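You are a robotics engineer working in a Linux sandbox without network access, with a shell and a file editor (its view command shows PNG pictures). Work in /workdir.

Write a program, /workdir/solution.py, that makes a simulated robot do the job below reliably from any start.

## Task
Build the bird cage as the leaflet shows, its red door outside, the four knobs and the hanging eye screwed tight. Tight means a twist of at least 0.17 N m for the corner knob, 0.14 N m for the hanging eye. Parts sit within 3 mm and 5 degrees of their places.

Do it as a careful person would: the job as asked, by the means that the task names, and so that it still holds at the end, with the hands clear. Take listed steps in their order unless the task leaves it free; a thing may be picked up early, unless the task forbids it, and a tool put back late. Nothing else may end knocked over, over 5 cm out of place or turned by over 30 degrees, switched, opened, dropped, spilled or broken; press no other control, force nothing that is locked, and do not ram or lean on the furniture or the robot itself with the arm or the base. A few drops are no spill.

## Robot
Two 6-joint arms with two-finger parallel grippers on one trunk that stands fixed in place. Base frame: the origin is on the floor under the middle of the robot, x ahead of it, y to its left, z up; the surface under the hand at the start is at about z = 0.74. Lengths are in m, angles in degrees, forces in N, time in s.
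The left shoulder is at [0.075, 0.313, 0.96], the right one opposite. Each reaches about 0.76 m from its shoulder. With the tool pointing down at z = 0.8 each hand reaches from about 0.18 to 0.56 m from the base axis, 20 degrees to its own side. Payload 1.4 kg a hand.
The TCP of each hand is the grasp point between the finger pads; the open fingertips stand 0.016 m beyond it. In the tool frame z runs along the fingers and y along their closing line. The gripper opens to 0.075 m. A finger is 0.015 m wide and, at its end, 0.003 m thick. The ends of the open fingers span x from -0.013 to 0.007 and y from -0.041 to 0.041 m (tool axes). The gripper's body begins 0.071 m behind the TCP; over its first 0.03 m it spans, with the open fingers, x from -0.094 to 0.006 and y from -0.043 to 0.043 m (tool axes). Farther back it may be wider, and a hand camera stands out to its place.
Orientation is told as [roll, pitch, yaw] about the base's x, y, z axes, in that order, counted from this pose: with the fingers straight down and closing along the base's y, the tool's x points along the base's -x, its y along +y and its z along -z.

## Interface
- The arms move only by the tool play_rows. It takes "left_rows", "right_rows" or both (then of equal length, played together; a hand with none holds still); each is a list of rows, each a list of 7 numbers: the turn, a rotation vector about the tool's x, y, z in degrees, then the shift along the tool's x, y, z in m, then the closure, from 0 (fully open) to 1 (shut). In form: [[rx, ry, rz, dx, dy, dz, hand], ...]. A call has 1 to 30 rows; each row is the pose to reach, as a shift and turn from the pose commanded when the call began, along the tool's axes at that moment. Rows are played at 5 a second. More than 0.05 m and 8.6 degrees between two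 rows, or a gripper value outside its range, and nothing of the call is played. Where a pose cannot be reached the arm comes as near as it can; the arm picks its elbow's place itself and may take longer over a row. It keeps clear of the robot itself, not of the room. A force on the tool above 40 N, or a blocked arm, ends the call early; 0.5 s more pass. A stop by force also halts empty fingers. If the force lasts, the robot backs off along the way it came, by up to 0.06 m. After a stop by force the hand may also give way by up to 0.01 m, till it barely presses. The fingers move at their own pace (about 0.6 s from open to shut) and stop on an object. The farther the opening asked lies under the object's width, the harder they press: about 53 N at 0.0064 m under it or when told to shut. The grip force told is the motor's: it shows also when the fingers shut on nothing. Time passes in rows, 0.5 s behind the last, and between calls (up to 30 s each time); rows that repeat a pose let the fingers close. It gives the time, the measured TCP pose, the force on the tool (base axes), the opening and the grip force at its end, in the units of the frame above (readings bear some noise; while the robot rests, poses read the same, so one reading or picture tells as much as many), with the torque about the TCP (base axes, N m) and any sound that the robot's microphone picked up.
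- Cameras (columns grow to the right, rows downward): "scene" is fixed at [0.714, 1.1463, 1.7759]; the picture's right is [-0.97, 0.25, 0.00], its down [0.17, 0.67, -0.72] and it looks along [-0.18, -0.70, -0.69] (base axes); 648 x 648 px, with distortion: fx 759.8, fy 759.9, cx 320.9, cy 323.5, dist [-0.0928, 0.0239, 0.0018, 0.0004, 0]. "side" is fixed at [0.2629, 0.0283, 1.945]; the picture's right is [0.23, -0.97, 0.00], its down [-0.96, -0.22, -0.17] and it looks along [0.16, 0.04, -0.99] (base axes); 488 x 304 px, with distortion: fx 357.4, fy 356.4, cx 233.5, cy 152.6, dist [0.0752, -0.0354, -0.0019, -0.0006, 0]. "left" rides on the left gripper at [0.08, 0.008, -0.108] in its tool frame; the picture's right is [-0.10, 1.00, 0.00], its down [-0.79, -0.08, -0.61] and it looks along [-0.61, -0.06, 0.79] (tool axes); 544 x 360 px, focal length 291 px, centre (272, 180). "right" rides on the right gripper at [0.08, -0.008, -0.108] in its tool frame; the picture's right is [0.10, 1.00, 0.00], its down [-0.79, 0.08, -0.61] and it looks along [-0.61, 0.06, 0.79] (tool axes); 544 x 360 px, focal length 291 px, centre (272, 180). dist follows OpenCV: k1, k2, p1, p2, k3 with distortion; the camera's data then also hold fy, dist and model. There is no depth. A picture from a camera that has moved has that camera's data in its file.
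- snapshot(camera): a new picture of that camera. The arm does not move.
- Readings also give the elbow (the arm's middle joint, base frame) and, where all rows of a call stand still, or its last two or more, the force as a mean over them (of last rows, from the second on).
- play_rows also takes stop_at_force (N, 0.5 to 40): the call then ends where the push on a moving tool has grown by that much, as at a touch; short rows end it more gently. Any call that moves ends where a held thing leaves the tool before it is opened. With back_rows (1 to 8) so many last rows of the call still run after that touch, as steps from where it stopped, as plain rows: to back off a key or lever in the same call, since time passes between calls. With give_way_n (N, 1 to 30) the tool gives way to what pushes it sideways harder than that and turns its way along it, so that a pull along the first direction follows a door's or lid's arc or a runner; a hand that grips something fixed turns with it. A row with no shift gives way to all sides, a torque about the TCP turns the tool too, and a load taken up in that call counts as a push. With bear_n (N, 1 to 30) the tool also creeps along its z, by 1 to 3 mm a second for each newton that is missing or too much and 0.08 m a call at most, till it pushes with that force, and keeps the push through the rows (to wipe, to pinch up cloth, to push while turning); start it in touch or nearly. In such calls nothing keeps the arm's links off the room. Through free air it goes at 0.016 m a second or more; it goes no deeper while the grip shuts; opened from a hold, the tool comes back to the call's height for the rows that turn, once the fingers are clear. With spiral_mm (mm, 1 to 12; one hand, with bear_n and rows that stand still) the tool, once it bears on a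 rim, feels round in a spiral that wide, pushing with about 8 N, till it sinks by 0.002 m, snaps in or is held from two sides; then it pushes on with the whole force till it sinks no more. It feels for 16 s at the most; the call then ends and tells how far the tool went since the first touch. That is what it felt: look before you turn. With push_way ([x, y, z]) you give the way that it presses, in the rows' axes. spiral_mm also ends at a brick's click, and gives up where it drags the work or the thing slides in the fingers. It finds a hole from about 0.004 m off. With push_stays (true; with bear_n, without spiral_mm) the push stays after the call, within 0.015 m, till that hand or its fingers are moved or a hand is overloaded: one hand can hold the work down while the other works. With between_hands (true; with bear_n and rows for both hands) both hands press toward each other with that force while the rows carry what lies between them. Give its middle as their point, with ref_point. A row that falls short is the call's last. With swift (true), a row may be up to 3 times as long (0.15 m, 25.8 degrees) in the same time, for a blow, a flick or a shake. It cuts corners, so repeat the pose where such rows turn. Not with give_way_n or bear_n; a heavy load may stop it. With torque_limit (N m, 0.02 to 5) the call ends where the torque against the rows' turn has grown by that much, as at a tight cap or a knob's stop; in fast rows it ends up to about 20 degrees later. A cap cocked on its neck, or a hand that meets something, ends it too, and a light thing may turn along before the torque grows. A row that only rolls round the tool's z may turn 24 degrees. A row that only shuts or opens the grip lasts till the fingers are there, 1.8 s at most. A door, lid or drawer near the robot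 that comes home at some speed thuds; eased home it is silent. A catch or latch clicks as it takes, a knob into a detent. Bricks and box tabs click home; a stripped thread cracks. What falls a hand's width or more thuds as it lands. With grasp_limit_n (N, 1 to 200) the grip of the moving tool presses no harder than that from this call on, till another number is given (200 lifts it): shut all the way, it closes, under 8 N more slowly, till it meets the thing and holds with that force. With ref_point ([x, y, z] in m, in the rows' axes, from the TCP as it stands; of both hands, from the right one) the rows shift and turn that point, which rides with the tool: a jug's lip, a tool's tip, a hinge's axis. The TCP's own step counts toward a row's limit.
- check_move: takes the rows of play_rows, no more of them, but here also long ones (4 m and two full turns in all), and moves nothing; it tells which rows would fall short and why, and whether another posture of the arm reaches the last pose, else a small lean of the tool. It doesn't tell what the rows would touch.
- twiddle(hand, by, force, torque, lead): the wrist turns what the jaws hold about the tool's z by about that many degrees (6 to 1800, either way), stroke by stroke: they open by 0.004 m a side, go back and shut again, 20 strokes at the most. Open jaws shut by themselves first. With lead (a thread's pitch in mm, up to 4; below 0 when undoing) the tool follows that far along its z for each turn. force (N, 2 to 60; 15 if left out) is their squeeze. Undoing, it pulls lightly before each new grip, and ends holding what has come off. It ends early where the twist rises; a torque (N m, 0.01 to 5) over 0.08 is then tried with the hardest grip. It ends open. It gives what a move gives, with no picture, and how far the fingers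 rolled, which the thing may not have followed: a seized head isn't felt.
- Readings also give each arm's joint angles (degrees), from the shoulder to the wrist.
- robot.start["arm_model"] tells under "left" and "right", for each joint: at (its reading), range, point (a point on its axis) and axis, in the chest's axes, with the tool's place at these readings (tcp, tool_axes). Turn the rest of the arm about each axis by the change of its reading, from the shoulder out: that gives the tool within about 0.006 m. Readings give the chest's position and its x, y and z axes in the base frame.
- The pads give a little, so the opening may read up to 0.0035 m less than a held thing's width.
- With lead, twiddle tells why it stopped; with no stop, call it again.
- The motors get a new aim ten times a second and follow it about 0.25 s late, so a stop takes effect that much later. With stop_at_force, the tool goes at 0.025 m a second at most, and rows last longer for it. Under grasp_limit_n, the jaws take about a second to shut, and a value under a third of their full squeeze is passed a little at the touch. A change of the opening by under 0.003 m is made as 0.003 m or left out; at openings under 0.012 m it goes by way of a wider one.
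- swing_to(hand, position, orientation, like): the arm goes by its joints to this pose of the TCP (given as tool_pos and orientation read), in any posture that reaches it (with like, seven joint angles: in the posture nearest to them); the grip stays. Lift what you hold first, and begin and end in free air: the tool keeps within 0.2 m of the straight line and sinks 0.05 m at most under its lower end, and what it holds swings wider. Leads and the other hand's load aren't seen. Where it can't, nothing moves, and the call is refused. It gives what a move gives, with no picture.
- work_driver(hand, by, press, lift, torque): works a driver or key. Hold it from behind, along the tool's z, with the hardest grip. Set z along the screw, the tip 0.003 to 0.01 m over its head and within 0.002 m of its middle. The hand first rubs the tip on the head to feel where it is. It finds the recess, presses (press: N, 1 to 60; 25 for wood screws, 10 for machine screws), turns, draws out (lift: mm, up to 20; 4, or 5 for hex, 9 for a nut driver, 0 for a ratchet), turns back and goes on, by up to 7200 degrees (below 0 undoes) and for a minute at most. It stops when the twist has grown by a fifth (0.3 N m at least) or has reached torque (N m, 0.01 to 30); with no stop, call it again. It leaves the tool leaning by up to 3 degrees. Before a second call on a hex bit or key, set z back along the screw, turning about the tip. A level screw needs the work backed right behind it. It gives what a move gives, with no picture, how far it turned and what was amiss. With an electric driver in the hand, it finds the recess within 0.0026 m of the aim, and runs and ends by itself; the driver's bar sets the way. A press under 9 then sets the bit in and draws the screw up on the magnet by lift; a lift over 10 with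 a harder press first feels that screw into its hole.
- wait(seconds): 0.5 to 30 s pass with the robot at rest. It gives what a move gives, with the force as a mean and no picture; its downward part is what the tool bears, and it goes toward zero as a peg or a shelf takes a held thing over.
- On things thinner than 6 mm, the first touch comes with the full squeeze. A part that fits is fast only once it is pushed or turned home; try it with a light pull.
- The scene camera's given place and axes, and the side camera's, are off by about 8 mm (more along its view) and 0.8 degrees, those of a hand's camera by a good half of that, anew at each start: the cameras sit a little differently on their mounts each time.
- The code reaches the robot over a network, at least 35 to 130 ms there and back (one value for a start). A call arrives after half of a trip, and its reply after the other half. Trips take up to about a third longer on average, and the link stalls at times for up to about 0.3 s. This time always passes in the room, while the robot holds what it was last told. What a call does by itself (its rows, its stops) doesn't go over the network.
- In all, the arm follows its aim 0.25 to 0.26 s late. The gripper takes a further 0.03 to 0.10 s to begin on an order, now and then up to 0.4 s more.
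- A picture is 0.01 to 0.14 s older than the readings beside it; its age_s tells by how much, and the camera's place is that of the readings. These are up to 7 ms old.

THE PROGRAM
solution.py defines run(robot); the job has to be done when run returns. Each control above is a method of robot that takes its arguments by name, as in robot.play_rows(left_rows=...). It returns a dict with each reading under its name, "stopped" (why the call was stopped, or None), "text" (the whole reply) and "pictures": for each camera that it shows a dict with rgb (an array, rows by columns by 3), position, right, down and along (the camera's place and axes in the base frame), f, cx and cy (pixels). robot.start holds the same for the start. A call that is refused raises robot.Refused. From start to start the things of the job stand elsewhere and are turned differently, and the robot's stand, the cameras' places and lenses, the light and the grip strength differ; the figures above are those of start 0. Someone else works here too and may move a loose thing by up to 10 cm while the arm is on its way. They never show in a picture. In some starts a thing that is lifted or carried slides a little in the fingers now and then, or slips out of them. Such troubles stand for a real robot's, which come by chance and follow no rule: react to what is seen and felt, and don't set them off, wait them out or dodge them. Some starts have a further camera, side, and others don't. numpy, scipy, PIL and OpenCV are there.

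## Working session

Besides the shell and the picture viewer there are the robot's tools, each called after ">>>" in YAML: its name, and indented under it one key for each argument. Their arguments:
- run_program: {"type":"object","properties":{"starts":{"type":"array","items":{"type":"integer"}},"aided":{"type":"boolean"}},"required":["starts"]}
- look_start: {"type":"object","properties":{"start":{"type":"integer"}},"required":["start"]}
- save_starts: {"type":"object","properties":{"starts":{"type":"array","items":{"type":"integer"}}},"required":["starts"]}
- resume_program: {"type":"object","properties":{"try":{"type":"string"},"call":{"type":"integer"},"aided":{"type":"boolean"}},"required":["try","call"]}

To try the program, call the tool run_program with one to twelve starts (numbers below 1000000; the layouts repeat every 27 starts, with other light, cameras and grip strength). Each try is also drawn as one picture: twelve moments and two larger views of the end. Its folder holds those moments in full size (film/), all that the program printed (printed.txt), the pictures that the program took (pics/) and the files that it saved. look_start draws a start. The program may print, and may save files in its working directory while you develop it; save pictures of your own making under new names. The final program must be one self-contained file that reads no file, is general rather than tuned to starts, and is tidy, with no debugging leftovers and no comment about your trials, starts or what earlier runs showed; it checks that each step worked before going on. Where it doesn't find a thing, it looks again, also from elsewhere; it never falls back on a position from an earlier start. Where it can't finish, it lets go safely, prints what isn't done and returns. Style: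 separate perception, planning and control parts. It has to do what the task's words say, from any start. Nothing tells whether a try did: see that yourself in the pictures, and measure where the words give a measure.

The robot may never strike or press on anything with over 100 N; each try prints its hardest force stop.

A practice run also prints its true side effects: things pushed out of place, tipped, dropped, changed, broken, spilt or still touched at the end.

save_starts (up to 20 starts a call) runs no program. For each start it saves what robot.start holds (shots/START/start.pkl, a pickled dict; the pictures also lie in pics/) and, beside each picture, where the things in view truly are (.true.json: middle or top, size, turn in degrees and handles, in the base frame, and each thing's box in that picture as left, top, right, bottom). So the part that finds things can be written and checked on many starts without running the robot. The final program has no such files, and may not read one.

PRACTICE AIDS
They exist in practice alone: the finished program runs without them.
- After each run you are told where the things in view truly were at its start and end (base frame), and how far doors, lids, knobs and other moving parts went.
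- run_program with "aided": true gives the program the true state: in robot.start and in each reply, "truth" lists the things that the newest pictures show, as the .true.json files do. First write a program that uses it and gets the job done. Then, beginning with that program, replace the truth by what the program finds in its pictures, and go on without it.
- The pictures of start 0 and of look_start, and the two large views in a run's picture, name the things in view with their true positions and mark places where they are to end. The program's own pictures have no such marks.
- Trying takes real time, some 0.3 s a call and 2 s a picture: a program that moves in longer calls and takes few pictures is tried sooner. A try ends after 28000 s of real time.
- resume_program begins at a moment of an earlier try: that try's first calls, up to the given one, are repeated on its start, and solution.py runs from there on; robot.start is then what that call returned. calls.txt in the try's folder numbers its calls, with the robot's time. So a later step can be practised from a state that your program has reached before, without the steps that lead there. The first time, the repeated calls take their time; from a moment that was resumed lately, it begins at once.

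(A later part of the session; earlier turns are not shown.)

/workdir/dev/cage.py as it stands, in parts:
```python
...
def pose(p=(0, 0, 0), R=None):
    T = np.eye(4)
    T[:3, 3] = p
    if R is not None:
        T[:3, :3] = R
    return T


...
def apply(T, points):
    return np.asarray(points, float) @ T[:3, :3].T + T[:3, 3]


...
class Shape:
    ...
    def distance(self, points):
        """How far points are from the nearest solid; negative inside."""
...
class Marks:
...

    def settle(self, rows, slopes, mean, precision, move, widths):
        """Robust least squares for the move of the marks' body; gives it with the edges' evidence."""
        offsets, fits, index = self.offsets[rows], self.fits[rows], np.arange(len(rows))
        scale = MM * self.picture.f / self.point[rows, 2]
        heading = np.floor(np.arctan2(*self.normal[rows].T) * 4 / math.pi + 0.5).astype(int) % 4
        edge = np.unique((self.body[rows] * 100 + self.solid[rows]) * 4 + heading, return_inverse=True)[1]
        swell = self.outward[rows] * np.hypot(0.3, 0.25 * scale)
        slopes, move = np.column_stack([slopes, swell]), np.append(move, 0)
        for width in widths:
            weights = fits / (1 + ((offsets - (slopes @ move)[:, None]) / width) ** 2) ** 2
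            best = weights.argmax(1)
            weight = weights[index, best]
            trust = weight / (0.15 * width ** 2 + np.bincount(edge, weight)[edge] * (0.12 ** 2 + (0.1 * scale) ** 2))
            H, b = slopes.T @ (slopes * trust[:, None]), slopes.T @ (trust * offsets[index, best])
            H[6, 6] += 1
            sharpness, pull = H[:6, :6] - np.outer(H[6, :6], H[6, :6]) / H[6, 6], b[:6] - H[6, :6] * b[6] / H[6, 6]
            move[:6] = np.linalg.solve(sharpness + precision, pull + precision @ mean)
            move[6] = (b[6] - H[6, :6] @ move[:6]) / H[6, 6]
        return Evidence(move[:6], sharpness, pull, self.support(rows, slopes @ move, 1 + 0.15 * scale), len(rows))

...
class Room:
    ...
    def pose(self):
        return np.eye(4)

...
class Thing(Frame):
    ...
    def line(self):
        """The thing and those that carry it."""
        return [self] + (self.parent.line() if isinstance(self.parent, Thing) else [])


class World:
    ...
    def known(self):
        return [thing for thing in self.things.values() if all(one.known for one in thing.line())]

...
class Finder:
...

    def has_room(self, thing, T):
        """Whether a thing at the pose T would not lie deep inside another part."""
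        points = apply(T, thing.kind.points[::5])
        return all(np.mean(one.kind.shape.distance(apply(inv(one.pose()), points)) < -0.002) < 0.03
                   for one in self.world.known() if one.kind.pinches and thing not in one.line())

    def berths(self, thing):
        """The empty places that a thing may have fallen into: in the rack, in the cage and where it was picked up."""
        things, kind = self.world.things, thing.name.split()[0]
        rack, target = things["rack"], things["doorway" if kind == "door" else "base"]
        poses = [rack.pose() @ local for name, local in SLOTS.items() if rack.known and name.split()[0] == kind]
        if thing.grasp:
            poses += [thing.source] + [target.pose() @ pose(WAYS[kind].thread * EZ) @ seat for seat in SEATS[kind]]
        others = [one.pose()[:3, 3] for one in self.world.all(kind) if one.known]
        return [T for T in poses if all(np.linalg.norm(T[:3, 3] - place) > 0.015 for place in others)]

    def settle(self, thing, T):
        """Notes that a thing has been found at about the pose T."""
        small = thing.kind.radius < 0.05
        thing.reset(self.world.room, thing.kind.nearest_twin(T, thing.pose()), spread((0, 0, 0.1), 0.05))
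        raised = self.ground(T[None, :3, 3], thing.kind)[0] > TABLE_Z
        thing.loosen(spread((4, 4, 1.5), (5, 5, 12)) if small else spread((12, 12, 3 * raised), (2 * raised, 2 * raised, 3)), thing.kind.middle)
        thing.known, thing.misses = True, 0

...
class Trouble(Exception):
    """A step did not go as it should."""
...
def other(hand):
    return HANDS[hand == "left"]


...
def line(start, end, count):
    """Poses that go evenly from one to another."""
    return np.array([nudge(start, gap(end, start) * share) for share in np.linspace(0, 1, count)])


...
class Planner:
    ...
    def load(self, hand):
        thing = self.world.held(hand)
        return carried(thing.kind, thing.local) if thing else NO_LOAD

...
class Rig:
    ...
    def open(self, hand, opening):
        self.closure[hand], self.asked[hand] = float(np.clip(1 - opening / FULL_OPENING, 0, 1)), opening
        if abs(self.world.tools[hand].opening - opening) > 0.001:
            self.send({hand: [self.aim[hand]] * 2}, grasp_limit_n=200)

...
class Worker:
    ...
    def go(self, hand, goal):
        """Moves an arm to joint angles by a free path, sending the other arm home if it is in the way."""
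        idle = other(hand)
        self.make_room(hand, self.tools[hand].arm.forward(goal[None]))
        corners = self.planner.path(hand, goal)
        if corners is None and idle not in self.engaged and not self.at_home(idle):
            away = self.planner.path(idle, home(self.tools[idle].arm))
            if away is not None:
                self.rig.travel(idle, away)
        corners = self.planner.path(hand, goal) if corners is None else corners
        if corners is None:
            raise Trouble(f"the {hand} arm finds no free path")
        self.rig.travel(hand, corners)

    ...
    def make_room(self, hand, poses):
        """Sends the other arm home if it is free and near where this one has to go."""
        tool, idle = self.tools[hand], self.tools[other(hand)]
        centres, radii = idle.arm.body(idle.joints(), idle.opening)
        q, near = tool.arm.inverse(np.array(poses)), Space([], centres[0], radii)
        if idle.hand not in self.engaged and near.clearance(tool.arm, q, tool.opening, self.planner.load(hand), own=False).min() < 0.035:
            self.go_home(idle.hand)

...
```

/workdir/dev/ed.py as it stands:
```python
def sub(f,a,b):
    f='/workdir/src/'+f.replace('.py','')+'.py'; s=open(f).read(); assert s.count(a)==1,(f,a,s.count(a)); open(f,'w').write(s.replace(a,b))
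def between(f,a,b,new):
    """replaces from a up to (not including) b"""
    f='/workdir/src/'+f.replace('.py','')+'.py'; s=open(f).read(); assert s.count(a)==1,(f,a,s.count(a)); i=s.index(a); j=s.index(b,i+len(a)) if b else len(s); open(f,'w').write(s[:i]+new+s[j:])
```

```bash
cd /workdir; cat src/f_world.py; cat dev/harness.py; cat dev/xfull.py; cat dev/build.sh
```

```text
# ---------------------------------------------------------------------------- perception: the model of the room

STATE_SIZE = 240
ON_TABLE = spread((1, 1, 0.15), (0.05, 0.05, 1))
SUPPORTED, PLAIN = 0.16, 0.33  # shares of a thing's edges that a picture has to show


class Belief:
    """One Gaussian over the errors of all that is estimated: arms, cameras and things."""

    def __init__(self):
        self.cov, self.owners, self.used = np.zeros((STATE_SIZE, STATE_SIZE)), [], 0

    def add(self, owner, covariance):
        span = slice(self.used, self.used + len(covariance))
        self.cov[span, span], self.used = covariance, span.stop
        self.owners.append(owner)
        return span

    def renew(self, span, slopes, noise):
        """Makes a span of the errors a linear function of the present errors, plus noise."""
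        rows = slopes @ self.cov
        self.cov[span], self.cov[:, span] = rows, rows.T
        self.cov[span, span] = rows @ slopes.T + noise

    def save(self):
        """The present estimates, to go back to."""
        holders = self.owners + [owner.arm for owner in self.owners if isinstance(owner, Tool)]
        return self.cov.copy(), [(holder, dict(vars(holder))) for holder in holders]

    def restore(self, saved):
        self.cov = saved[0].copy()
        for holder, values in saved[1]:
            vars(holder).update(values)

    def learn(self, slopes, sharpness, pull):
        """Takes in a measurement of slopes @ errors, given by its information matrix and vector."""
        cross = self.cov @ slopes.T
        gain = np.linalg.inv(np.eye(len(pull)) + sharpness @ slopes @ cross)
        change = cross @ gain @ pull
        self.cov -= cross @ gain @ sharpness @ cross.T
        self.cov = (self.cov + self.cov.T) / 2
        for owner in self.owners:
            owner.correct(change[owner.span])


class Room:
    """The base frame."""

    def pose(self):
        return np.eye(4)

    def slopes(self):
        """How the pose shifts and turns with the belief's errors."""
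        return np.zeros((6, STATE_SIZE))

    def seen_from(self, other):
        """The pose in another frame, and its slopes there."""
        T, F = self.pose(), other.pose()
        return inv(F) @ T, twice(F[:3, :3].T) @ (self.slopes() - lever(T[:3, 3] - F[:3, 3]) @ other.slopes())


class Frame(Room):
    """A frame that rides on a parent, at a pose that is estimated."""

    def __init__(self, belief, parent, local, covariance):
        self.belief, self.parent, self.local = belief, parent, local
        self.span = belief.add(self, covariance)

    def pose(self):
        return self.parent.pose() @ self.local

    def slopes(self):
        R = self.parent.pose()[:3, :3]
        slopes = lever(R @ self.local[:3, 3]) @ self.parent.slopes()
        slopes[:, self.span] += twice(R)
        return slopes

    def correct(self, change):
        self.local = nudge(self.local, change)

    def reset(self, parent, local, covariance):
        self.parent, self.local = parent, local
        self.belief.renew(self.span, np.zeros((6, STATE_SIZE)), covariance)

    def attach(self, parent):
        self.local, slopes = self.seen_from(parent)
        self.parent = parent
        self.belief.renew(self.span, slopes, 0)

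    def loosen(self, covariance, about=(0, 0, 0)):
        """Allows for an unseen move about one of its own points, given along the parent's axes."""
        carry = lever(-self.local[:3, :3] @ about)
        self.belief.cov[self.span, self.span] += carry @ covariance @ carry.T


class Tool(Room):
    """An arm's true tool frame: its joints are off by offsets, drift, sag and backlash, its foot by a pose."""

    DRIFT = np.array([0.05, 0.04, 0.04, 0.05, 0.06, 0.06]) * DEG

    def __init__(self, belief, hand):
        self.belief, self.arm, self.hand = belief, Kinematics(hand), hand
        self.arm.foot = nudge(self.arm.foot, np.array([0, 0, 0, 0.1, -0.9, 0]) * DEG)
        self.errors = np.array([np.zeros(6), np.zeros(6), (0, 0.05, 0.1, 0.35, 1.7, 0), (-0.15, -0.02, 0, 0, -0.05, -0.02)]) * DEG
        sizes = np.concatenate([np.array([0.7, 0.7, 0.7, 3.5, 1.5, 2.7]) * DEG, self.DRIFT,
                                np.array([0, 0.04, 0.1, 0.3, 0.5, 0.3, 0.05, 0.02, 0.02, 0.02, 0.04, 0.03]) * DEG,
                                np.full(3, 0.006), np.array([0.3, 0.5, 0.05]) * DEG])
        root = np.diag(sizes)
        working = self.arm.inverse(pose((0.4, 0.25 * self.arm.side, 0.85), TOOL_DOWN))
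        root[24:27, :6] = -self.arm.jacobian(working)[:3] * sizes[:6]
        self.span = belief.add(self, root @ root.T)
        self.reading, self.lash, self.opening, self.cache = working, np.zeros(6), FULL_OPENING, None

    def read(self, reading, opening, way=()):
        """Takes in new readings of the joints, which got there by the given way."""
        steps = np.diff(np.vstack([self.reading, *way, reading]), axis=0)
        for step in steps[:-1] if len(way) else steps:
            self.lash = np.clip(self.lash + step / (0.3 * DEG), -1, 1)
        kept = math.exp(-np.linalg.norm(steps, axis=1).sum() / (15 * DEG))
        drift = slice(self.span.start + 6, self.span.start + 12)
        self.belief.renew(drift, kept * np.eye(STATE_SIZE)[drift], (1 - kept ** 2) * np.diag(self.DRIFT ** 2))
        self.errors[1] *= kept
        self.reading, self.opening, self.cache = reading, opening, None

    def strain(self, size, lasting=0.0):
        """Allows for the links' bending under a new load or a touch, and for offsets that have been learnt amiss."""
        errors = slice(self.span.start, self.span.start + 12)
        self.belief.cov[errors, errors] += np.diag(np.outer((lasting, size), (0.5, 0.3, 0.3, 0.6, 1, 1)).ravel() ** 2)

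    def state(self):
        if self.cache is None:
            weight = self.arm.weight(self.reading + self.errors[0])
            factors = np.array([np.ones(6), np.ones(6), weight, self.lash])
            q = self.reading + (factors * self.errors).sum(0)
            T, slopes = self.arm.forward(q), np.zeros((6, STATE_SIZE))
            slopes[:, self.span] = np.hstack([np.tile(self.arm.jacobian(q), 4) * factors.ravel(),
                                              lever(T[:3, 3] - self.arm.foot[:3, 3])])
            self.cache = q, T, slopes
        return self.cache

    def joints(self):
        return self.state()[0]

    def pose(self):
        return self.state()[1]

    def slopes(self):
        return self.state()[2]

    def doubt(self):
        """By what angle the tool may be off."""
        return math.sqrt(np.trace(self.slopes()[3:] @ self.belief.cov @ self.slopes()[3:].T))

    def readings_at(self, q, lash=0.0):
        """What the joints read when they truly stand at q."""
        return q - self.errors[0] - self.errors[1] - self.errors[2] * self.arm.weight(q) - self.errors[3] * lash

    def correct(self, change):
        self.errors = self.errors + change[:24].reshape(4, 6)
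        self.arm.foot, self.cache = nudge(self.arm.foot, change[24:]), None


class Thing(Frame):
    """A part of the kit or of the furniture."""

    def __init__(self, belief, parent, name):
        super().__init__(belief, parent, np.eye(4), ON_TABLE)
        self.name, self.kind = name, KINDS[name.split()[0]]
        self.known, self.stands, self.grasp, self.source, self.misses = False, False, None, None, 0

    def middle(self):
        return apply(self.pose(), self.kind.middle)

    def line(self):
        """The thing and those that carry it."""
        return [self] + (self.parent.line() if isinstance(self.parent, Thing) else [])


class World:
    """What is known of the arms, the cameras and the things, and how pictures improve on it."""

    COUNTS = {"cup": 2, "perch": 2, "post": 4, "short": 2, "knob": 4}

    def __init__(self):
        self.belief, self.room, self.rng = Belief(), Room(), np.random.default_rng(1)
        self.tools = {hand: Tool(self.belief, hand) for hand in HANDS}
        self.cameras = {hand: Frame(self.belief, tool, tool.arm.mount, spread((3, 3, 4.5), 0.3)) for hand, tool in self.tools.items()}
        names = [f"{kind} {k + 1}" if kind in self.COUNTS else kind for kind in KINDS for k in range(self.COUNTS.get(kind, 1))]
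        self.things = {name: Thing(self.belief, self.room, name) for name in names}
        # A hand's camera always sees what that hand holds from the same side, and so always with the same error.
        self.guises = {hand: Frame(self.belief, self.room, np.eye(4), ON_TABLE) for hand in HANDS}

    def known(self):
        return [thing for thing in self.things.values() if all(one.known for one in thing.line())]

    def solids(self):
        """The things that are known, and those that are missed where they stood and may still be near."""
        return [thing for thing in self.things.values() if all(one.known or one.stands for one in thing.line())]

    def lose(self, thing):
        thing.known, thing.stands = False, not isinstance(thing.parent, Tool) and (thing.known or thing.stands)
        thing.attach(self.room)

    def family(self, thing):
        """A thing and the parts that are fitted to it."""
        return [thing] + [one for one in self.things.values() if one.known and thing in one.line()[1:]]

    def assembly(self, thing):
        """What a thing looks like with the parts that are fitted to it."""
        family, shape = self.family(thing), Shape()
        for one in family:
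            shape.include(one.kind.shape, inv(thing.pose()) @ one.pose())
        return Kind(shape) if len(family) > 1 else thing.kind

    def all(self, kind):
        return [thing for thing in self.things.values() if thing.kind is KINDS[kind]]

    def held(self, hand):
        return next((thing for thing in self.known() if thing.parent is self.tools[hand]), None)

    def hold(self, thing):
        """The hold that a hand has on a thing, as it now sits in the fingers."""
        return Hold(thing.parent.hand, Grasp(inv(thing.local), thing.grasp.hold, thing.grasp.opening, 0.0))

    def take(self, name, data):
        """Makes a picture of a camera's data, with the robot blanked out."""
        picture = Picture(data)
        if name not in self.cameras:
            self.cameras[name] = Frame(self.belief, self.room, picture.given, spread(9, 0.7))
        picture.name, picture.camera, picture.place = name, self.cameras[name], self.cameras[name].pose()
        self.blank_out(picture, {hand: tool.joints() for hand, tool in self.tools.items()})
        return picture

    def blank_out(self, picture, joints):
        for hand, tool in self.tools.items():
            centres, radii = tool.arm.body(joints[hand], tool.opening)
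            slopes = tool.seen_from(picture.camera)[1][:3]
            doubt = 1.5 * math.sqrt(np.linalg.eigvalsh(slopes @ self.belief.cov @ slopes.T)[-1])
            first = len(tool.arm.balls) if hand == picture.name else 0
            picture.hide(apply(inv(picture.place), centres[0, first:]), 1.2 * radii[first:] + doubt + 0.5 * MM)
        if picture.name in HANDS:
            picture.sight[PALM_ROW:] = 0

    def imagine(self, hand, q, camera):
        """An empty picture, as a hand would take it at the joint angles q."""
        picture = Picture(dict(rgb=np.zeros((360, 544, 3), np.uint8), f=291, cx=272, cy=180, position=camera[:3, 3],
                               right=camera[:3, 0], down=camera[:3, 1], along=camera[:3, 2]))
        picture.name, picture.camera, picture.place = hand, self.cameras[hand], camera
        self.blank_out(picture, {name: q if name == hand else tool.joints() for name, tool in self.tools.items()})
        return picture

    def plainness(self, picture, points):
        """How well a picture shows points: 1 from near, less from afar, 0 if hidden."""
        into = inv(picture.place)
        points = apply(into, points)
        pixels, distance = picture.project(points), np.linalg.norm(points, axis=1)
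        shown = picture.shows(pixels, points[:, 2]) & (np.abs(pixels - picture.centre) < picture.centre - 15).all(1)
        tracer = Tracer(picture, [(thing.kind.shape, into @ thing.pose()) for thing in self.known()])
        shown[shown] = tracer.cast(pixels[shown])[1] > points[shown, 2] - 0.02
        return shown * np.clip((0.6 - distance) / 0.3, 0, 1)

    def foresee(self, hand, q, camera, thing, group):
        """How far off, across its way down, a thing would be known to be after a hand's view of it and a group."""
        picture = self.imagine(hand, q, camera)
        things = self.known()
        placed = [(one.kind.shape, inv(camera) @ one.pose()) for one in things]
        marks = Marks(picture, placed, [i for i, one in enumerate(things) if one is thing or one in group])
        marks.offsets, marks.fits = np.zeros((len(marks.pixel), 1)), 0.6 * marks.due(slice(None))[:, None] ** 2
        T, error = inv(camera) @ thing.pose(), np.zeros((6, 6))
        for rows in map(np.flatnonzero, (marks.body == things.index(thing), marks.body != things.index(thing))):
            weak = np.linalg.inv(spread(10, 5))
            seen = marks.settle(rows, marks.slopes(rows, T[:3, 3]), np.zeros(6), weak, np.zeros(6), (0.8,)).sharpness if len(rows) else 0
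            error += np.linalg.inv(seen + weak) + self.floor(picture, T)
        turn = twice(camera[:3, :3])
        return self.doubt(thing, group[0], np.linalg.inv(turn @ error @ turn.T))

    def doubt(self, thing, target, gained=0):
        """How far a thing's lower corners may be off, across their way down to a target, with some more information."""
        slopes = twice(target.pose()[:3, :3]) @ thing.seen_from(target)[1]
        after = np.linalg.inv(np.linalg.inv(slopes @ self.belief.cov @ slopes.T + spread(0.1, 0.05)) + gained)
        ends = [lever(thing.pose()[:3, :3] @ (corner * (1, 1, 0)))[:2] for corner in (thing.kind.shape.lo, thing.kind.shape.hi)]
        return math.sqrt(np.mean([np.trace(end @ after @ end.T) for end in ends]))

    def sight_fingers(self, hand, data):
        """Learns from the outline of a hand's open fingers how its camera sits on it."""
        picture, tool = Picture(data), self.tools[hand]
        T, slopes = tool.seen_from(self.cameras[hand])
        guess, evidence = fit_body(lambda U: FingerMarks(picture, U, tool.opening), T, slopes @ self.belief.cov @ slopes.T,
                                   36, self.rng)
        if evidence.support > 0.45:
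            self.take_in(T, slopes, guess, evidence, spread(0.15, 0.15))
        return evidence.support

    def take_in(self, T, slopes, guess, evidence, floor):
        """Takes in the evidence of edges that were sought round a guess, trusting it less where it surprises."""
        expected = slopes @ self.belief.cov @ slopes.T
        pull = evidence.pull - evidence.sharpness @ gap(T, guess)
        move = expected @ np.linalg.solve(np.eye(6) + evidence.sharpness @ (expected + floor), pull)
        surprise = move @ np.linalg.solve(expected + 1e-12 * np.eye(6), move)
< truncated lines 303-317 >
...opes.T) * rates) * 6)

    def observe(self, picture, only=None):
        """Fits the known things to a picture; gives the support that each thing in view finds there."""
        things, supports, leaders = self.known(), {}, set()
        frames = [self.apparent(picture, thing) for thing in things]
        pending = [i for i, thing in enumerate(things) if only is None or thing in only]
        while pending:
            placed = self.placed(picture, things)
            marks = Marks(picture, placed, pending)
            rows = {i: np.flatnonzero(marks.body == i) for i in pending}
            pending = [i for i in pending if len(rows[i]) >= 10]
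            blurs = {i: self.blur(marks, rows[i], frames[i].seen_from(picture.camera)[1], placed[i][1][:3, 3]) for i in pending}
            done = sorted((i for i in pending if blurs[i] < 1.6), key=lambda i: -len(rows[i]))
            if done:
                marks.search(4, 3)
                for i in done:
                    supports[things[i]] = self.refine(marks, rows[i], frames[i], placed[i][1])
            elif pending:
                lead = min(pending, key=lambda i: blurs[i] / len(rows[i]) ** 2)
                into = twice(inv(picture.camera.pose())[:3, :3] @ things[lead].pose()[:3, :3])
                group = [i for i in pending if i == lead or lead not in leaders and self.blur(
                    marks, rows[i], into @ frames[i].seen_from(frames[lead])[1], placed[i][1][:3, 3]) < min(3, blurs[lead] / 2)]
                support = self.lock(picture, frames[lead], placed, group, blurs[lead])
                leaders.add(lead)
                if len(group) == 1:
                    supports[things[lead]], done = support, [lead]
            pending = [i for i in pending if i not in done]
        picture.place = picture.camera.pose()
        return supports

    def retry(self, picture, things, widen, enough=0.0):
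        """Fits things to a picture anew with more room for error, and keeps the outcome if they then fit much better."""
        before, saved = sum(picture.supports.get(thing, 0) for thing in things), self.belief.save()
        widen()
        supports = self.observe(picture, things)
        log("   retry", len(things), things[0].name, round(before, 2), round(sum(supports.values()), 2))
        if sum(supports.values()) > max(1.2 * before + 0.08, enough):
            picture.supports |= supports
        else:
            self.belief.restore(saved)
            picture.place = picture.camera.pose()

    def profile(self, pictures, thing, axis, shifts):
        """For each of some shifts of a thing along one of its axes, the share of the edges across that axis that pictures show."""
        things, counts = self.known(), np.array([[0.0], [3.0]])
        for picture in pictures:
            placed = self.placed(picture, things)
            marks = Marks(picture, placed, [things.index(one) for one in self.family(thing)], 2.5)
            counts = counts + marks.sweep(placed[things.index(thing)][1][:3, :3] @ axis, shifts, self.rng)
        self.counts = counts  # dev
        return counts[0] / counts[1]

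    def slide(self, picture, thing, axis, least, most):
        """Seeks a thing along one of its axes, since its edges along that axis fit as well when it has slid."""
        shifts = np.arange(least, most, 0.5 * MM)
        shares = self.profile([picture], thing, axis, shifts)
        shift = shifts[shares.argmax()]
        if abs(shift) > 0.004 and shares.max() > max(0.2, 2.5 * shares[np.abs(shifts) < 0.002].max()):
            log("SLID", thing.name, axis, round(shift * 1000, 1), round(shares.max(), 2))
            thing.local = thing.local @ pose(shift * axis)
            thing.loosen(np.pad(0.002 ** 2 * np.outer(*[thing.local[:3, :3] @ axis] * 2), (0, 3)))
            picture.supports |= self.observe(picture, self.family(thing))

    def floor(self, picture, T):
        """The part of a fit's error that more edges do not lessen."""
        distance, ray = max(np.linalg.norm(T[:3, 3]), 0.1), np.append(T[:3, 3], np.zeros(3))
        return spread(0.05 + 0.12 * distance / picture.f / MM, 0.05) + 0.002 ** 2 * np.outer(ray, ray)

    def refine(self, marks, rows, thing, guess):
        T, slopes = thing.seen_from(marks.picture.camera)
        mean, precision = gap(T, guess), np.linalg.inv(slopes @ self.belief.cov @ slopes.T + self.floor(marks.picture, T))
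        evidence = marks.settle(rows, marks.slopes(rows, guess[:3, 3]), mean, precision, mean, (2, 1.4, 1, 0.8, 0.8))
        if evidence.support > SUPPORTED:
            self.take_in(T, slopes, guess, evidence, self.floor(marks.picture, T))
        return evidence.support

    def lock(self, picture, thing, placed, group, blur):
        """Seeks a thing whose place is in doubt, together with those that are well known relative to it."""
        T, slopes = thing.seen_from(picture.camera)

        def make_marks(U):
            carry = U @ inv(T)
            return Marks(picture, [(shape, carry @ V if i in group else V) for i, (shape, V) in enumerate(placed)], group)

        floor = self.floor(picture, T) * (1 if len(group) == 1 else 9)
        guess, evidence = fit_body(make_marks, T, slopes @ self.belief.cov @ slopes.T + floor, min(3.5 * blur, 60), self.rng)
        if evidence and evidence.support > SUPPORTED:
            self.take_in(T, slopes, guess, evidence, floor)
        return evidence.support if evidence else 0.0

    def grip(self, thing, hold):
        """Notes that a hand has shut on a thing, which the pads have then squared and centred."""
        tool, grasp = self.tools[hold.hand], hold.grasp
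        if not isinstance(thing.parent, Tool):
            thing.source = thing.pose()
        thing.attach(tool)
        thing.grasp = grasp
        tool.strain(0.2 * DEG)
        thing.loosen(spread((0.7, 2, 0.7), (3, 1.5, 3)), grasp.centre)
        guise, axes = self.guises[hold.hand], twice(thing.local[:3, :3].T @ self.cameras[hold.hand].local[:3, :3])
        guise.reset(thing, np.eye(4), 0)
        guise.loosen(axes @ spread((0.15, 0.2, 1.5), (0.8, 0.8, 0.15)) @ axes.T, grasp.centre)
        if grasp.flat is None:
            thing.loosen(spread(2, (4, 4, 12)), grasp.centre)
            return
        centre, across = apply(thing.local, grasp.centre), thing.local[:3, :3] @ grasp.across
        if abs(across[1]) < math.cos(12 * DEG):
            thing.local = turned(thing.local, align(across, math.copysign(1, across[1]) * EY), centre)
            thing.loosen(spread((2.5, 10, 2.5), (3, 6, 3)), grasp.centre)
            across = EY
        slopes = np.zeros((3, STATE_SIZE))
        slopes[:, thing.span] = np.vstack([lever(centre - thing.local[:3, 3])[1], lever(across)[[0, 2]] * (0, 0, 0, 1, 1, 1)])
        sharpness = np.diag(np.array([0.4 * MM, *[(1 if grasp.flat else 3) * DEG] * 2]) ** -2)
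        self.belief.learn(slopes, sharpness, -sharpness @ (centre[1], across[0], across[2]))

    def expect(self, thing, parent, local, covariance):
        """Takes in that a thing must be near a pose in another frame."""
        T, slopes = thing.seen_from(parent)
        sharpness = np.linalg.inv(covariance)
        self.belief.learn(slopes, sharpness, sharpness @ gap(local, T))
"""dev harness: logs calls and pictures, checkpoints the worker's state"""
import resource,inspect,pickle,time,os,io,cv2,numpy as np,traceback
import cage
from cage import *
np.set_printoptions(precision=2,suppress=True,linewidth=220)
class Pk(pickle.Pickler):
    def persistent_id(s,o):
        if isinstance(o,Kind): return [k for k,v in KINDS.items() if v is o][0]
        if isinstance(o,Bot): return 'robot'
class Un(pickle.Unpickler):
    def persistent_load(s,k): return s.robot if k=='robot' else KINDS[k]
def dump(o,f):
    with open(f,'wb') as h: Pk(h).dump(o)
def undump(f,robot=None):
    u=Un(open(f,'rb')); u.robot=robot; return u.load()
def overlay(w,pic,k=1,only=None,cam=None):
    th=w.known(); im=(255*(pic.rgb/255.)**.8).astype('uint8'); im[pic.sight<50]=im[pic.sight<50]*(.85,.85,1)
    im=cv2.resize(im,None,fx=k,fy=k,interpolation=cv2.INTER_CUBIC)
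    idx=[i for i,t in enumerate(th) if only is None or t.name in only]
    if idx:
      M=Marks(pic,[(t.kind.shape,inv(pic.place)@w.apparent(pic,t).pose()) for t in th],idx)
      if len(M.pixel):
        M.search(3,2); ok=(M.fits/(1+M.offsets**2)**2).max(1)
        for p,n,o in zip(M.pixel,M.normal,ok):
          q=(p+.5)*k-.5; t=n[::-1]*(1,-1)*k*.6
          cv2.line(im,tuple(((q-t)*16).astype(int)),tuple(((q+t)*16).astype(int)),(0,255,255) if o>.2 else (255,0,255),1,cv2.LINE_AA,4)
    return im
class Bot:
    def __init__(s,robot,n=0): s.r=robot; s.start=robot.start; s.Refused=robot.Refused; s.n=n; s.f=open('trace.txt','w'); s.clock=0; s.t0=time.time(); s.truth=robot.start.get('truth')
    def __getattr__(s,name):
        def call(**k):
            s.n+=1
            try: r=getattr(s.r,name)(**k)
            except s.Refused as e: log('REFUSED',name,str(e)[:300]); raise
            s.last=r; s.clock=r.get('clock',s.clock); s.truth=r.get('truth') or s.truth
            moved(s,r)
            if r.get('stopped'): log('STOPPED',r['stopped'][:200])
            for key in r:
                if 'reach' in key or 'sound' in key or 'heard' in key: log('NOTE',key,str(r[key])[:200])
            s.f.write(f"#{s.n} {name} { {a:(len(b) if 'rows' in a else b) for a,b in k.items()} }\n{r.get('text','') if name!='snapshot' else ''}\n"); s.f.flush()
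            return r
        return call
RAW=False; BOT=None; LOG=None
def log(*a):
    print(f'[{BOT.n}]',*a,file=LOG,flush=True)
def mm(g): return '['+' '.join(f'{v:.1f}' for v in g[:3]*1e3)+' | '+' '.join(f'{v:.1f}' for v in g[3:]/DEG)+']'
def begin(robot,n=0,states=False):
    global BOT,LOG
    BOT=Bot(robot,n); LOG=open('log.txt','w'); os.makedirs('ov',exist_ok=True); os.makedirs('ck',exist_ok=True); cage.log=log; cage.mm=mm; cage.checkpoint=checkpoint; cage.lag=lag; cage.show=show; cage.tru=tru
    old=World.observe
    def observe(self,picture,only=None):
        if states:
            dump((self,dict(rgb=picture.rgb,f=picture.f,centre=picture.centre,name=picture.name,sight=picture.sight.astype('f2')),only),f'ov/{BOT.n:04d}.pkl')
        r=old(self,picture,only)
        cv2.imwrite(f'ov/{BOT.n:04d}_{picture.name}.jpg',overlay(self,picture)[...,::-1],[1,92])
        if RAW: cv2.imwrite(f'ov/{BOT.n:04d}_{picture.name}.png',picture.rgb[...,::-1])
        print(f'    see {BOT.n} {picture.name}',' '.join(f"{t.name.replace(' ','')}:{v:.2f}" for t,v in r.items()),file=LOG,flush=True)
        return r
    World.observe=observe
    def init(self,*a):
        Exception.__init__(self,*a); import inspect
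        w=next((f.frame.f_locals['self'] for f in inspect.stack(0) if isinstance(f.frame.f_locals.get('self'),Worker)),None)
        if w: dump(w,f'ck/T{BOT.n}.pkl')
    Trouble.__init__=init
    return BOT
def checkpoint(w,tag=''):
def restore(robot,run,n,**k):
    b=begin(robot,n,**k); return upgrade(undump(f'/workdir/runs/{run}/ck/{n}.pkl',b))
def upgrade(w):
    if not hasattr(w.world,'guises'): w.world.guises={h:Frame(w.world.belief,w.world.room,np.eye(4),ON_TABLE) for h in HANDS}
    for t in w.things.values(): [vars(t).setdefault(*a) for a in (('misses',0),('stands',False),('source',t.pose()))]
    vars(w).setdefault('done',[]); vars(w).setdefault('engaged',{h for h in HANDS if w.world.held(h)})
    vars(w.planner).setdefault('tried',collections.defaultdict(list))
    if not hasattr(w.planner,'reserved'): w.planner.reserved=[]
    if not hasattr(w.rig,'anchored'): w.rig.anchored={h:False for h in HANDS}
    return w
def show(legs):
    if not legs: return 'NONE'
    o=[]
    for h,s in legs:
        T=s.pose@h.grasp.tool; o.append(f"{h.hand[0]}{(h.grasp.centre*1e3).round().astype(int).tolist()}p{math.degrees(math.acos(-T[2,2])):.0f}>{s.kind}".replace(' ',''))
    return ' '.join(o)

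def lag(hand,aims,reading,headings,tool,held):
    with open('lag.pkl','ab') as f: pickle.dump(dict(n=BOT.n,hand=hand,aims=aims,reading=reading,heading=headings[-1],weight=tool.arm.weight(tool.joints()),held=held and held.name,com=held and apply(held.local,held.kind.middle),q=tool.joints()),f)
NAMES={'cage base':'base','cage floor insert':'tray','short cage panel':'short','long cage panel':'long','doorway cage panel':'doorway','corner post':'post','perch':'perch','seed cup':'cup','cage roof':'roof','cage door':'door'}
TRUE={}
def tru(w,thing):
    """estimate and truth of a thing's middle in the base's frame (mm), with tilt and yaw"""
    t=BOT.truth
    if not t: return ''
    t=t['things'] if isinstance(t,dict) else t
    for o in t:
        if NAMES.get(o['name'])=='base': TRUE['base']=o
    b=TRUE.get('base'); kind=thing.name.split()[0]
    c=[o for o in t if NAMES.get(o['name'])==kind]
    if not b or not c: return 'TRUTH?'
    o=min(c,key=lambda o:np.linalg.norm(o['centre']-thing.middle()))
    B=w.things['base'].pose(); yb=b['yaw']*DEG; yb+=round(wrap(yaw_of(B)-yb)/math.pi)*math.pi
    rel=rot_z(-yb)@(np.array(o['centre'])-b['centre'])+(0,0,.098)
    L=inv(B)@thing.pose(); est=apply(L,thing.kind.middle)
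    per=2*math.pi/len(thing.kind.twins)
    return f"ERR {np.round((est-rel)*1e3,1)} tilt e{tilt_of(L)/DEG:.1f} t{o['tilt']} yaw e{wrap(yaw_of(L),math.pi/2)/DEG:.1f} t{wrap(o['yaw']*DEG-yb,math.pi/2)/DEG:.0f} true {np.round(rel*1e3,1)}"

SEEN={}
def moved(b,r):
    """logs things that the truth shows at a new place"""
    t=r.get('truth')
    if not t: return
    t=t['things'] if isinstance(t,dict) else t
    w=next((f.frame.f_locals['self'] for f in inspect.stack(0) if isinstance(f.frame.f_locals.get('self'),Worker)),None)
    held=[x.name.split()[0] for x in w.world.known() if isinstance(x.parent,Tool)] if w else []
    if any(f.function=='place_base' for f in inspect.stack(0)): return
    for o in t:
        k=NAMES.get(o['name']); c=np.array(o['centre'])
        if not k or k in held: continue
        old=SEEN.setdefault(k,[]); d=min((np.linalg.norm(c-p) for p in old),default=0)
        if d>.0025 and w and w.planner.surveyed:
            e=min((np.linalg.norm(c-x.middle()) for x in w.world.all(k) if x.known),default=9)
            if e>.012 or k=='base': log('MOVED',k,c*1000,o['yaw'],o['tilt'],'from estimate',round(e*1000))
        if d>.0025 or not old: old.append(c)
def run(robot):
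    try: cage.run(begin(robot,states=False)); log('END')
    except Exception: log(traceback.format_exc())
#!/bin/bash
# usage: build.sh experiment.py  -> dev solution.py
cd /workdir; cat src/*.py > dev/cage.py
(echo "import sys,os; os.environ['OMP_NUM_THREADS']='1'; os.environ['OPENBLAS_NUM_THREADS']='1'; sys.path.insert(0,'/workdir/dev')"; echo "import harness; from harness import *"; cat dev/$1) > solution.py
cd dev; python -c "import cage"
```

```bash
cd /workdir; ls runs/044_start123 | head -20; grep -n "left \[" -B0 runs/044_start123/log.txt | head -14 | cut -c1-170; ls dev; ls shots/0 2>/dev/null; python - <<'E'
import json,glob
f=sorted(glob.glob('/workdir/shots/*/pics/*scene*.true.json'))[0]
d=json.load(open(f)); t=d['things'] if isinstance(d,dict) else d
for o in t:
    if o['name'] in('corner post','cage base'): print(o)
E
```

```text
calls.txt
ck
film
film.png
log.txt
ov
pics
printed.txt
solution.py
trace.txt
175:[189]   left [0.6 -0.1 0.9 | -0.2 -0.1 0.2] ERR [ 0.3 -1.   0.9] tilt e0.2 t0 yaw e0.2 t0 true [ 0.2  1.  28. ]
--
296:[287]   left [-0.6 0.3 -0.3 | -0.4 -0.5 0.2] ERR [ 0.9 -0.4 -0.3] tilt e0.7 t0 yaw e0.2 t19 true [-61.6  31.8  34. ]
--
370:[327]   left [-0.3 0.2 0.1 | -0.0 -0.2 -0.0] ERR [-0.3 -0.5  0.1] tilt e0.2 t0 yaw e45.0 t7 true [ 60.  -30.3  34. ]
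--
412:[360]   left [-0.1 0.4 -0.0 | 0.4 -0.1 0.0] ERR [-0.3  0.1  0.5] tilt e0.4 t0 yaw e0.0 t0 true [28.2 22.  58. ]
--
464:[396]   left [0.2 -0.4 0.1 | -0.3 0.3 -0.3] ERR [-0.7  0.4  0.6] tilt e0.4 t0 yaw e-0.3 t0 true [-26.9 -22.6  58. ]
--
516:[427]   left [-0.5 0.8 0.3 | 0.2 -0.2 0.3] ERR [-0.3 -0.8  0.3] tilt e0.2 t0 yaw e0.3 t3 true [99.6 71.4 95. ]
--
564:[460]   left [-0.8 0.7 0.3 | 0.0 -0.1 -0.1] ERR [-0.   0.9  0.3] tilt e0.1 t0 yaw e-0.1 t2 true [-100.9   69.7   95. ]
--
L
S
__pycache__
am1.py
am2.py
am3.py
am4.py
att.py
ba.py
bot.py
build.sh
built.py
cage.py
cal.py
cal2.py
cal3.py
cal4.py
col.py
e.py
e1.py
e2.py
e3.py
e4.py
e5.py
e6.py
e7.py
ed.py
env.py
explib.py
fake.py
fd.py
fd2.py
final.py
fing.py
fing2.py
fr.py
fr2.py
harness.py
kin0.py
kit0.py
knobs.py
lay.py
lib2.py
meet.py
mont.py
ov.py
resurvey.py
retr.py
routes.py
slides.py
smoke.py
st.py
t.py
t1.py
t2.py
t3.py
t4.py
t5.py
t6.py
t7.py
t8.py
tmp_find.py
top.py
tv.py
vs.py
why.py
x1.py
x10.py
x2.py
x3.py
x4.py
x5.py
x6.py
x7.py
x8.py
x9.py
xdoor.py
xfull.py
xsurvey.py
pics
start.pkl
{'name': 'cage base', 'centre': [0.56, 0.186, 0.838], 'size': [0.23, 0.17, 0.196], 'yaw': 28.0, 'tilt': 0, 'foot_top_z': [0.74, 0.936], 'box': [189, 252, 345, 431]}
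{'name': 'corner post', 'centre': [0.38, 0.515, 0.828], 'size': [0.02, 0.02, 0.16], 'yaw': -90.0, 'tilt': 0, 'foot_top_z': [0.748, 0.908], 'box': [414, 427, 440, 502]}
{'name': 'corner post', 'centre': [0.38, 0.458, 0.828], 'size': [0.02, 0.02, 0.16], 'yaw': -90.0, 'tilt': 0, 'foot_top_z': [0.748, 0.908], 'box': [402, 399, 426, 474]}
{'name': 'corner post', 'centre': [0.38, 0.401, 0.828], 'size': [0.02, 0.02, 0.16], 'yaw': -90.0, 'tilt': 0, 'foot_top_z': [0.748, 0.908], 'box': [392, 372, 413, 447]}
{'name': 'corner post', 'centre': [0.38, 0.344, 0.828], 'size': [0.02, 0.02, 0.16], 'yaw': -90.0, 'tilt': 0, 'foot_top_z': [0.748, 0.908], 'box': [381, 347, 401, 422]}
```

```bash
cd /workdir/dev; cat ed.py; cat > e.py <<'E'
from ed import *
sub('j_job','''        idle = other(hand)
        self.make_room(''','''        if np.isnan(goal).any():
            raise Trouble(f"the {hand} arm cannot reach")
        idle = other(hand)
        self.make_room(''')
between('g_find','    def has_room(','    def settle(','''    def has_room(self, thing, T):
        """Whether a thing at the pose T would not lie inside another."""
        points, depth = apply(T, (thing.kind.points - MM * thing.kind.normals)[::5]), 0.003 if thing.kind.radius < 0.06 else 0
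        return all(np.mean(one.kind.shape.distance(apply(inv(one.pose()), points)) < -depth) < 0.05
                   for one in self.world.known() if thing not in one.line())

    def berths(self, thing):
        """The empty places that a thing may have stayed at or fallen into: in the rack, in the cage and where it was picked up."""
        things, kind = self.world.things, thing.name.split()[0]
        rack, target = things["rack"], things["doorway" if kind == "door" else "base"]
        poses = [rack.pose() @ local for name, local in SLOTS.items() if rack.known and name.split()[0] == kind]
        if thing.stands:
            poses += [thing.pose()]
        if thing.grasp:
            poses += [thing.source] + [target.pose() @ pose(WAYS[kind].thread * EZ) @ seat for seat in SEATS[kind]]
        others = [one.pose()[:3, 3] for one in self.world.all(kind) if one.known]
        return [T for T in poses if all(np.linalg.norm(T[:3, 3] - place) > 0.015 for place in others)]

''')
E
python e.py; grep -n "stands" ../src/*.py | grep -v "kind.stands\|stands=" | cut -c1-200
```

```text
def sub(f,a,b):
    f='/workdir/src/'+f.replace('.py','')+'.py'; s=open(f).read(); assert s.count(a)==1,(f,a,s.count(a)); open(f,'w').write(s.replace(a,b))
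def between(f,a,b,new):
    """replaces from a up to (not including) b"""
    f='/workdir/src/'+f.replace('.py','')+'.py'; s=open(f).read(); assert s.count(a)==1,(f,a,s.count(a)); i=s.index(a); j=s.index(b,i+len(a)) if b else len(s); open(f,'w').write(s[:i]+new+s[j:])
../src/b_shape.py:50:        """Adds the solids of another shape that stands at the pose T."""
../src/e_kit.py:165:        self.stands = self.rests[:stands]
../src/f_world.py:172:        self.known, self.stands, self.grasp, self.source, self.misses = False, False, None, None, 0
../src/f_world.py:201:        return [thing for thing in self.things.values() if all(one.known or one.stands for one in thing.line())]
../src/f_world.py:204:        thing.known, thing.stands = False, not isinstance(thing.parent, Tool) and (thing.known or thing.stands)
../src/g_find.py:87:        """Learns roughly, from the colours in a hand's picture, how its camera stands to the things."""
../src/g_find.py:215:        if thing.stands:
../src/h_plan.py:101:        """All that is known but some things, and with one of the arms, as it stands or at given joint angles."""
../src/h_plan.py:164:        """A site at the pose T, with the lift that frees the part from what stands round it."""
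../src/h_plan.py:478:        """Whether a hand gets at a thing at the pose T when the cage stands in its place."""
../src/i_ctrl.py:65:        """Makes the pose that is commanded a known one: that at which the hand stands."""
```

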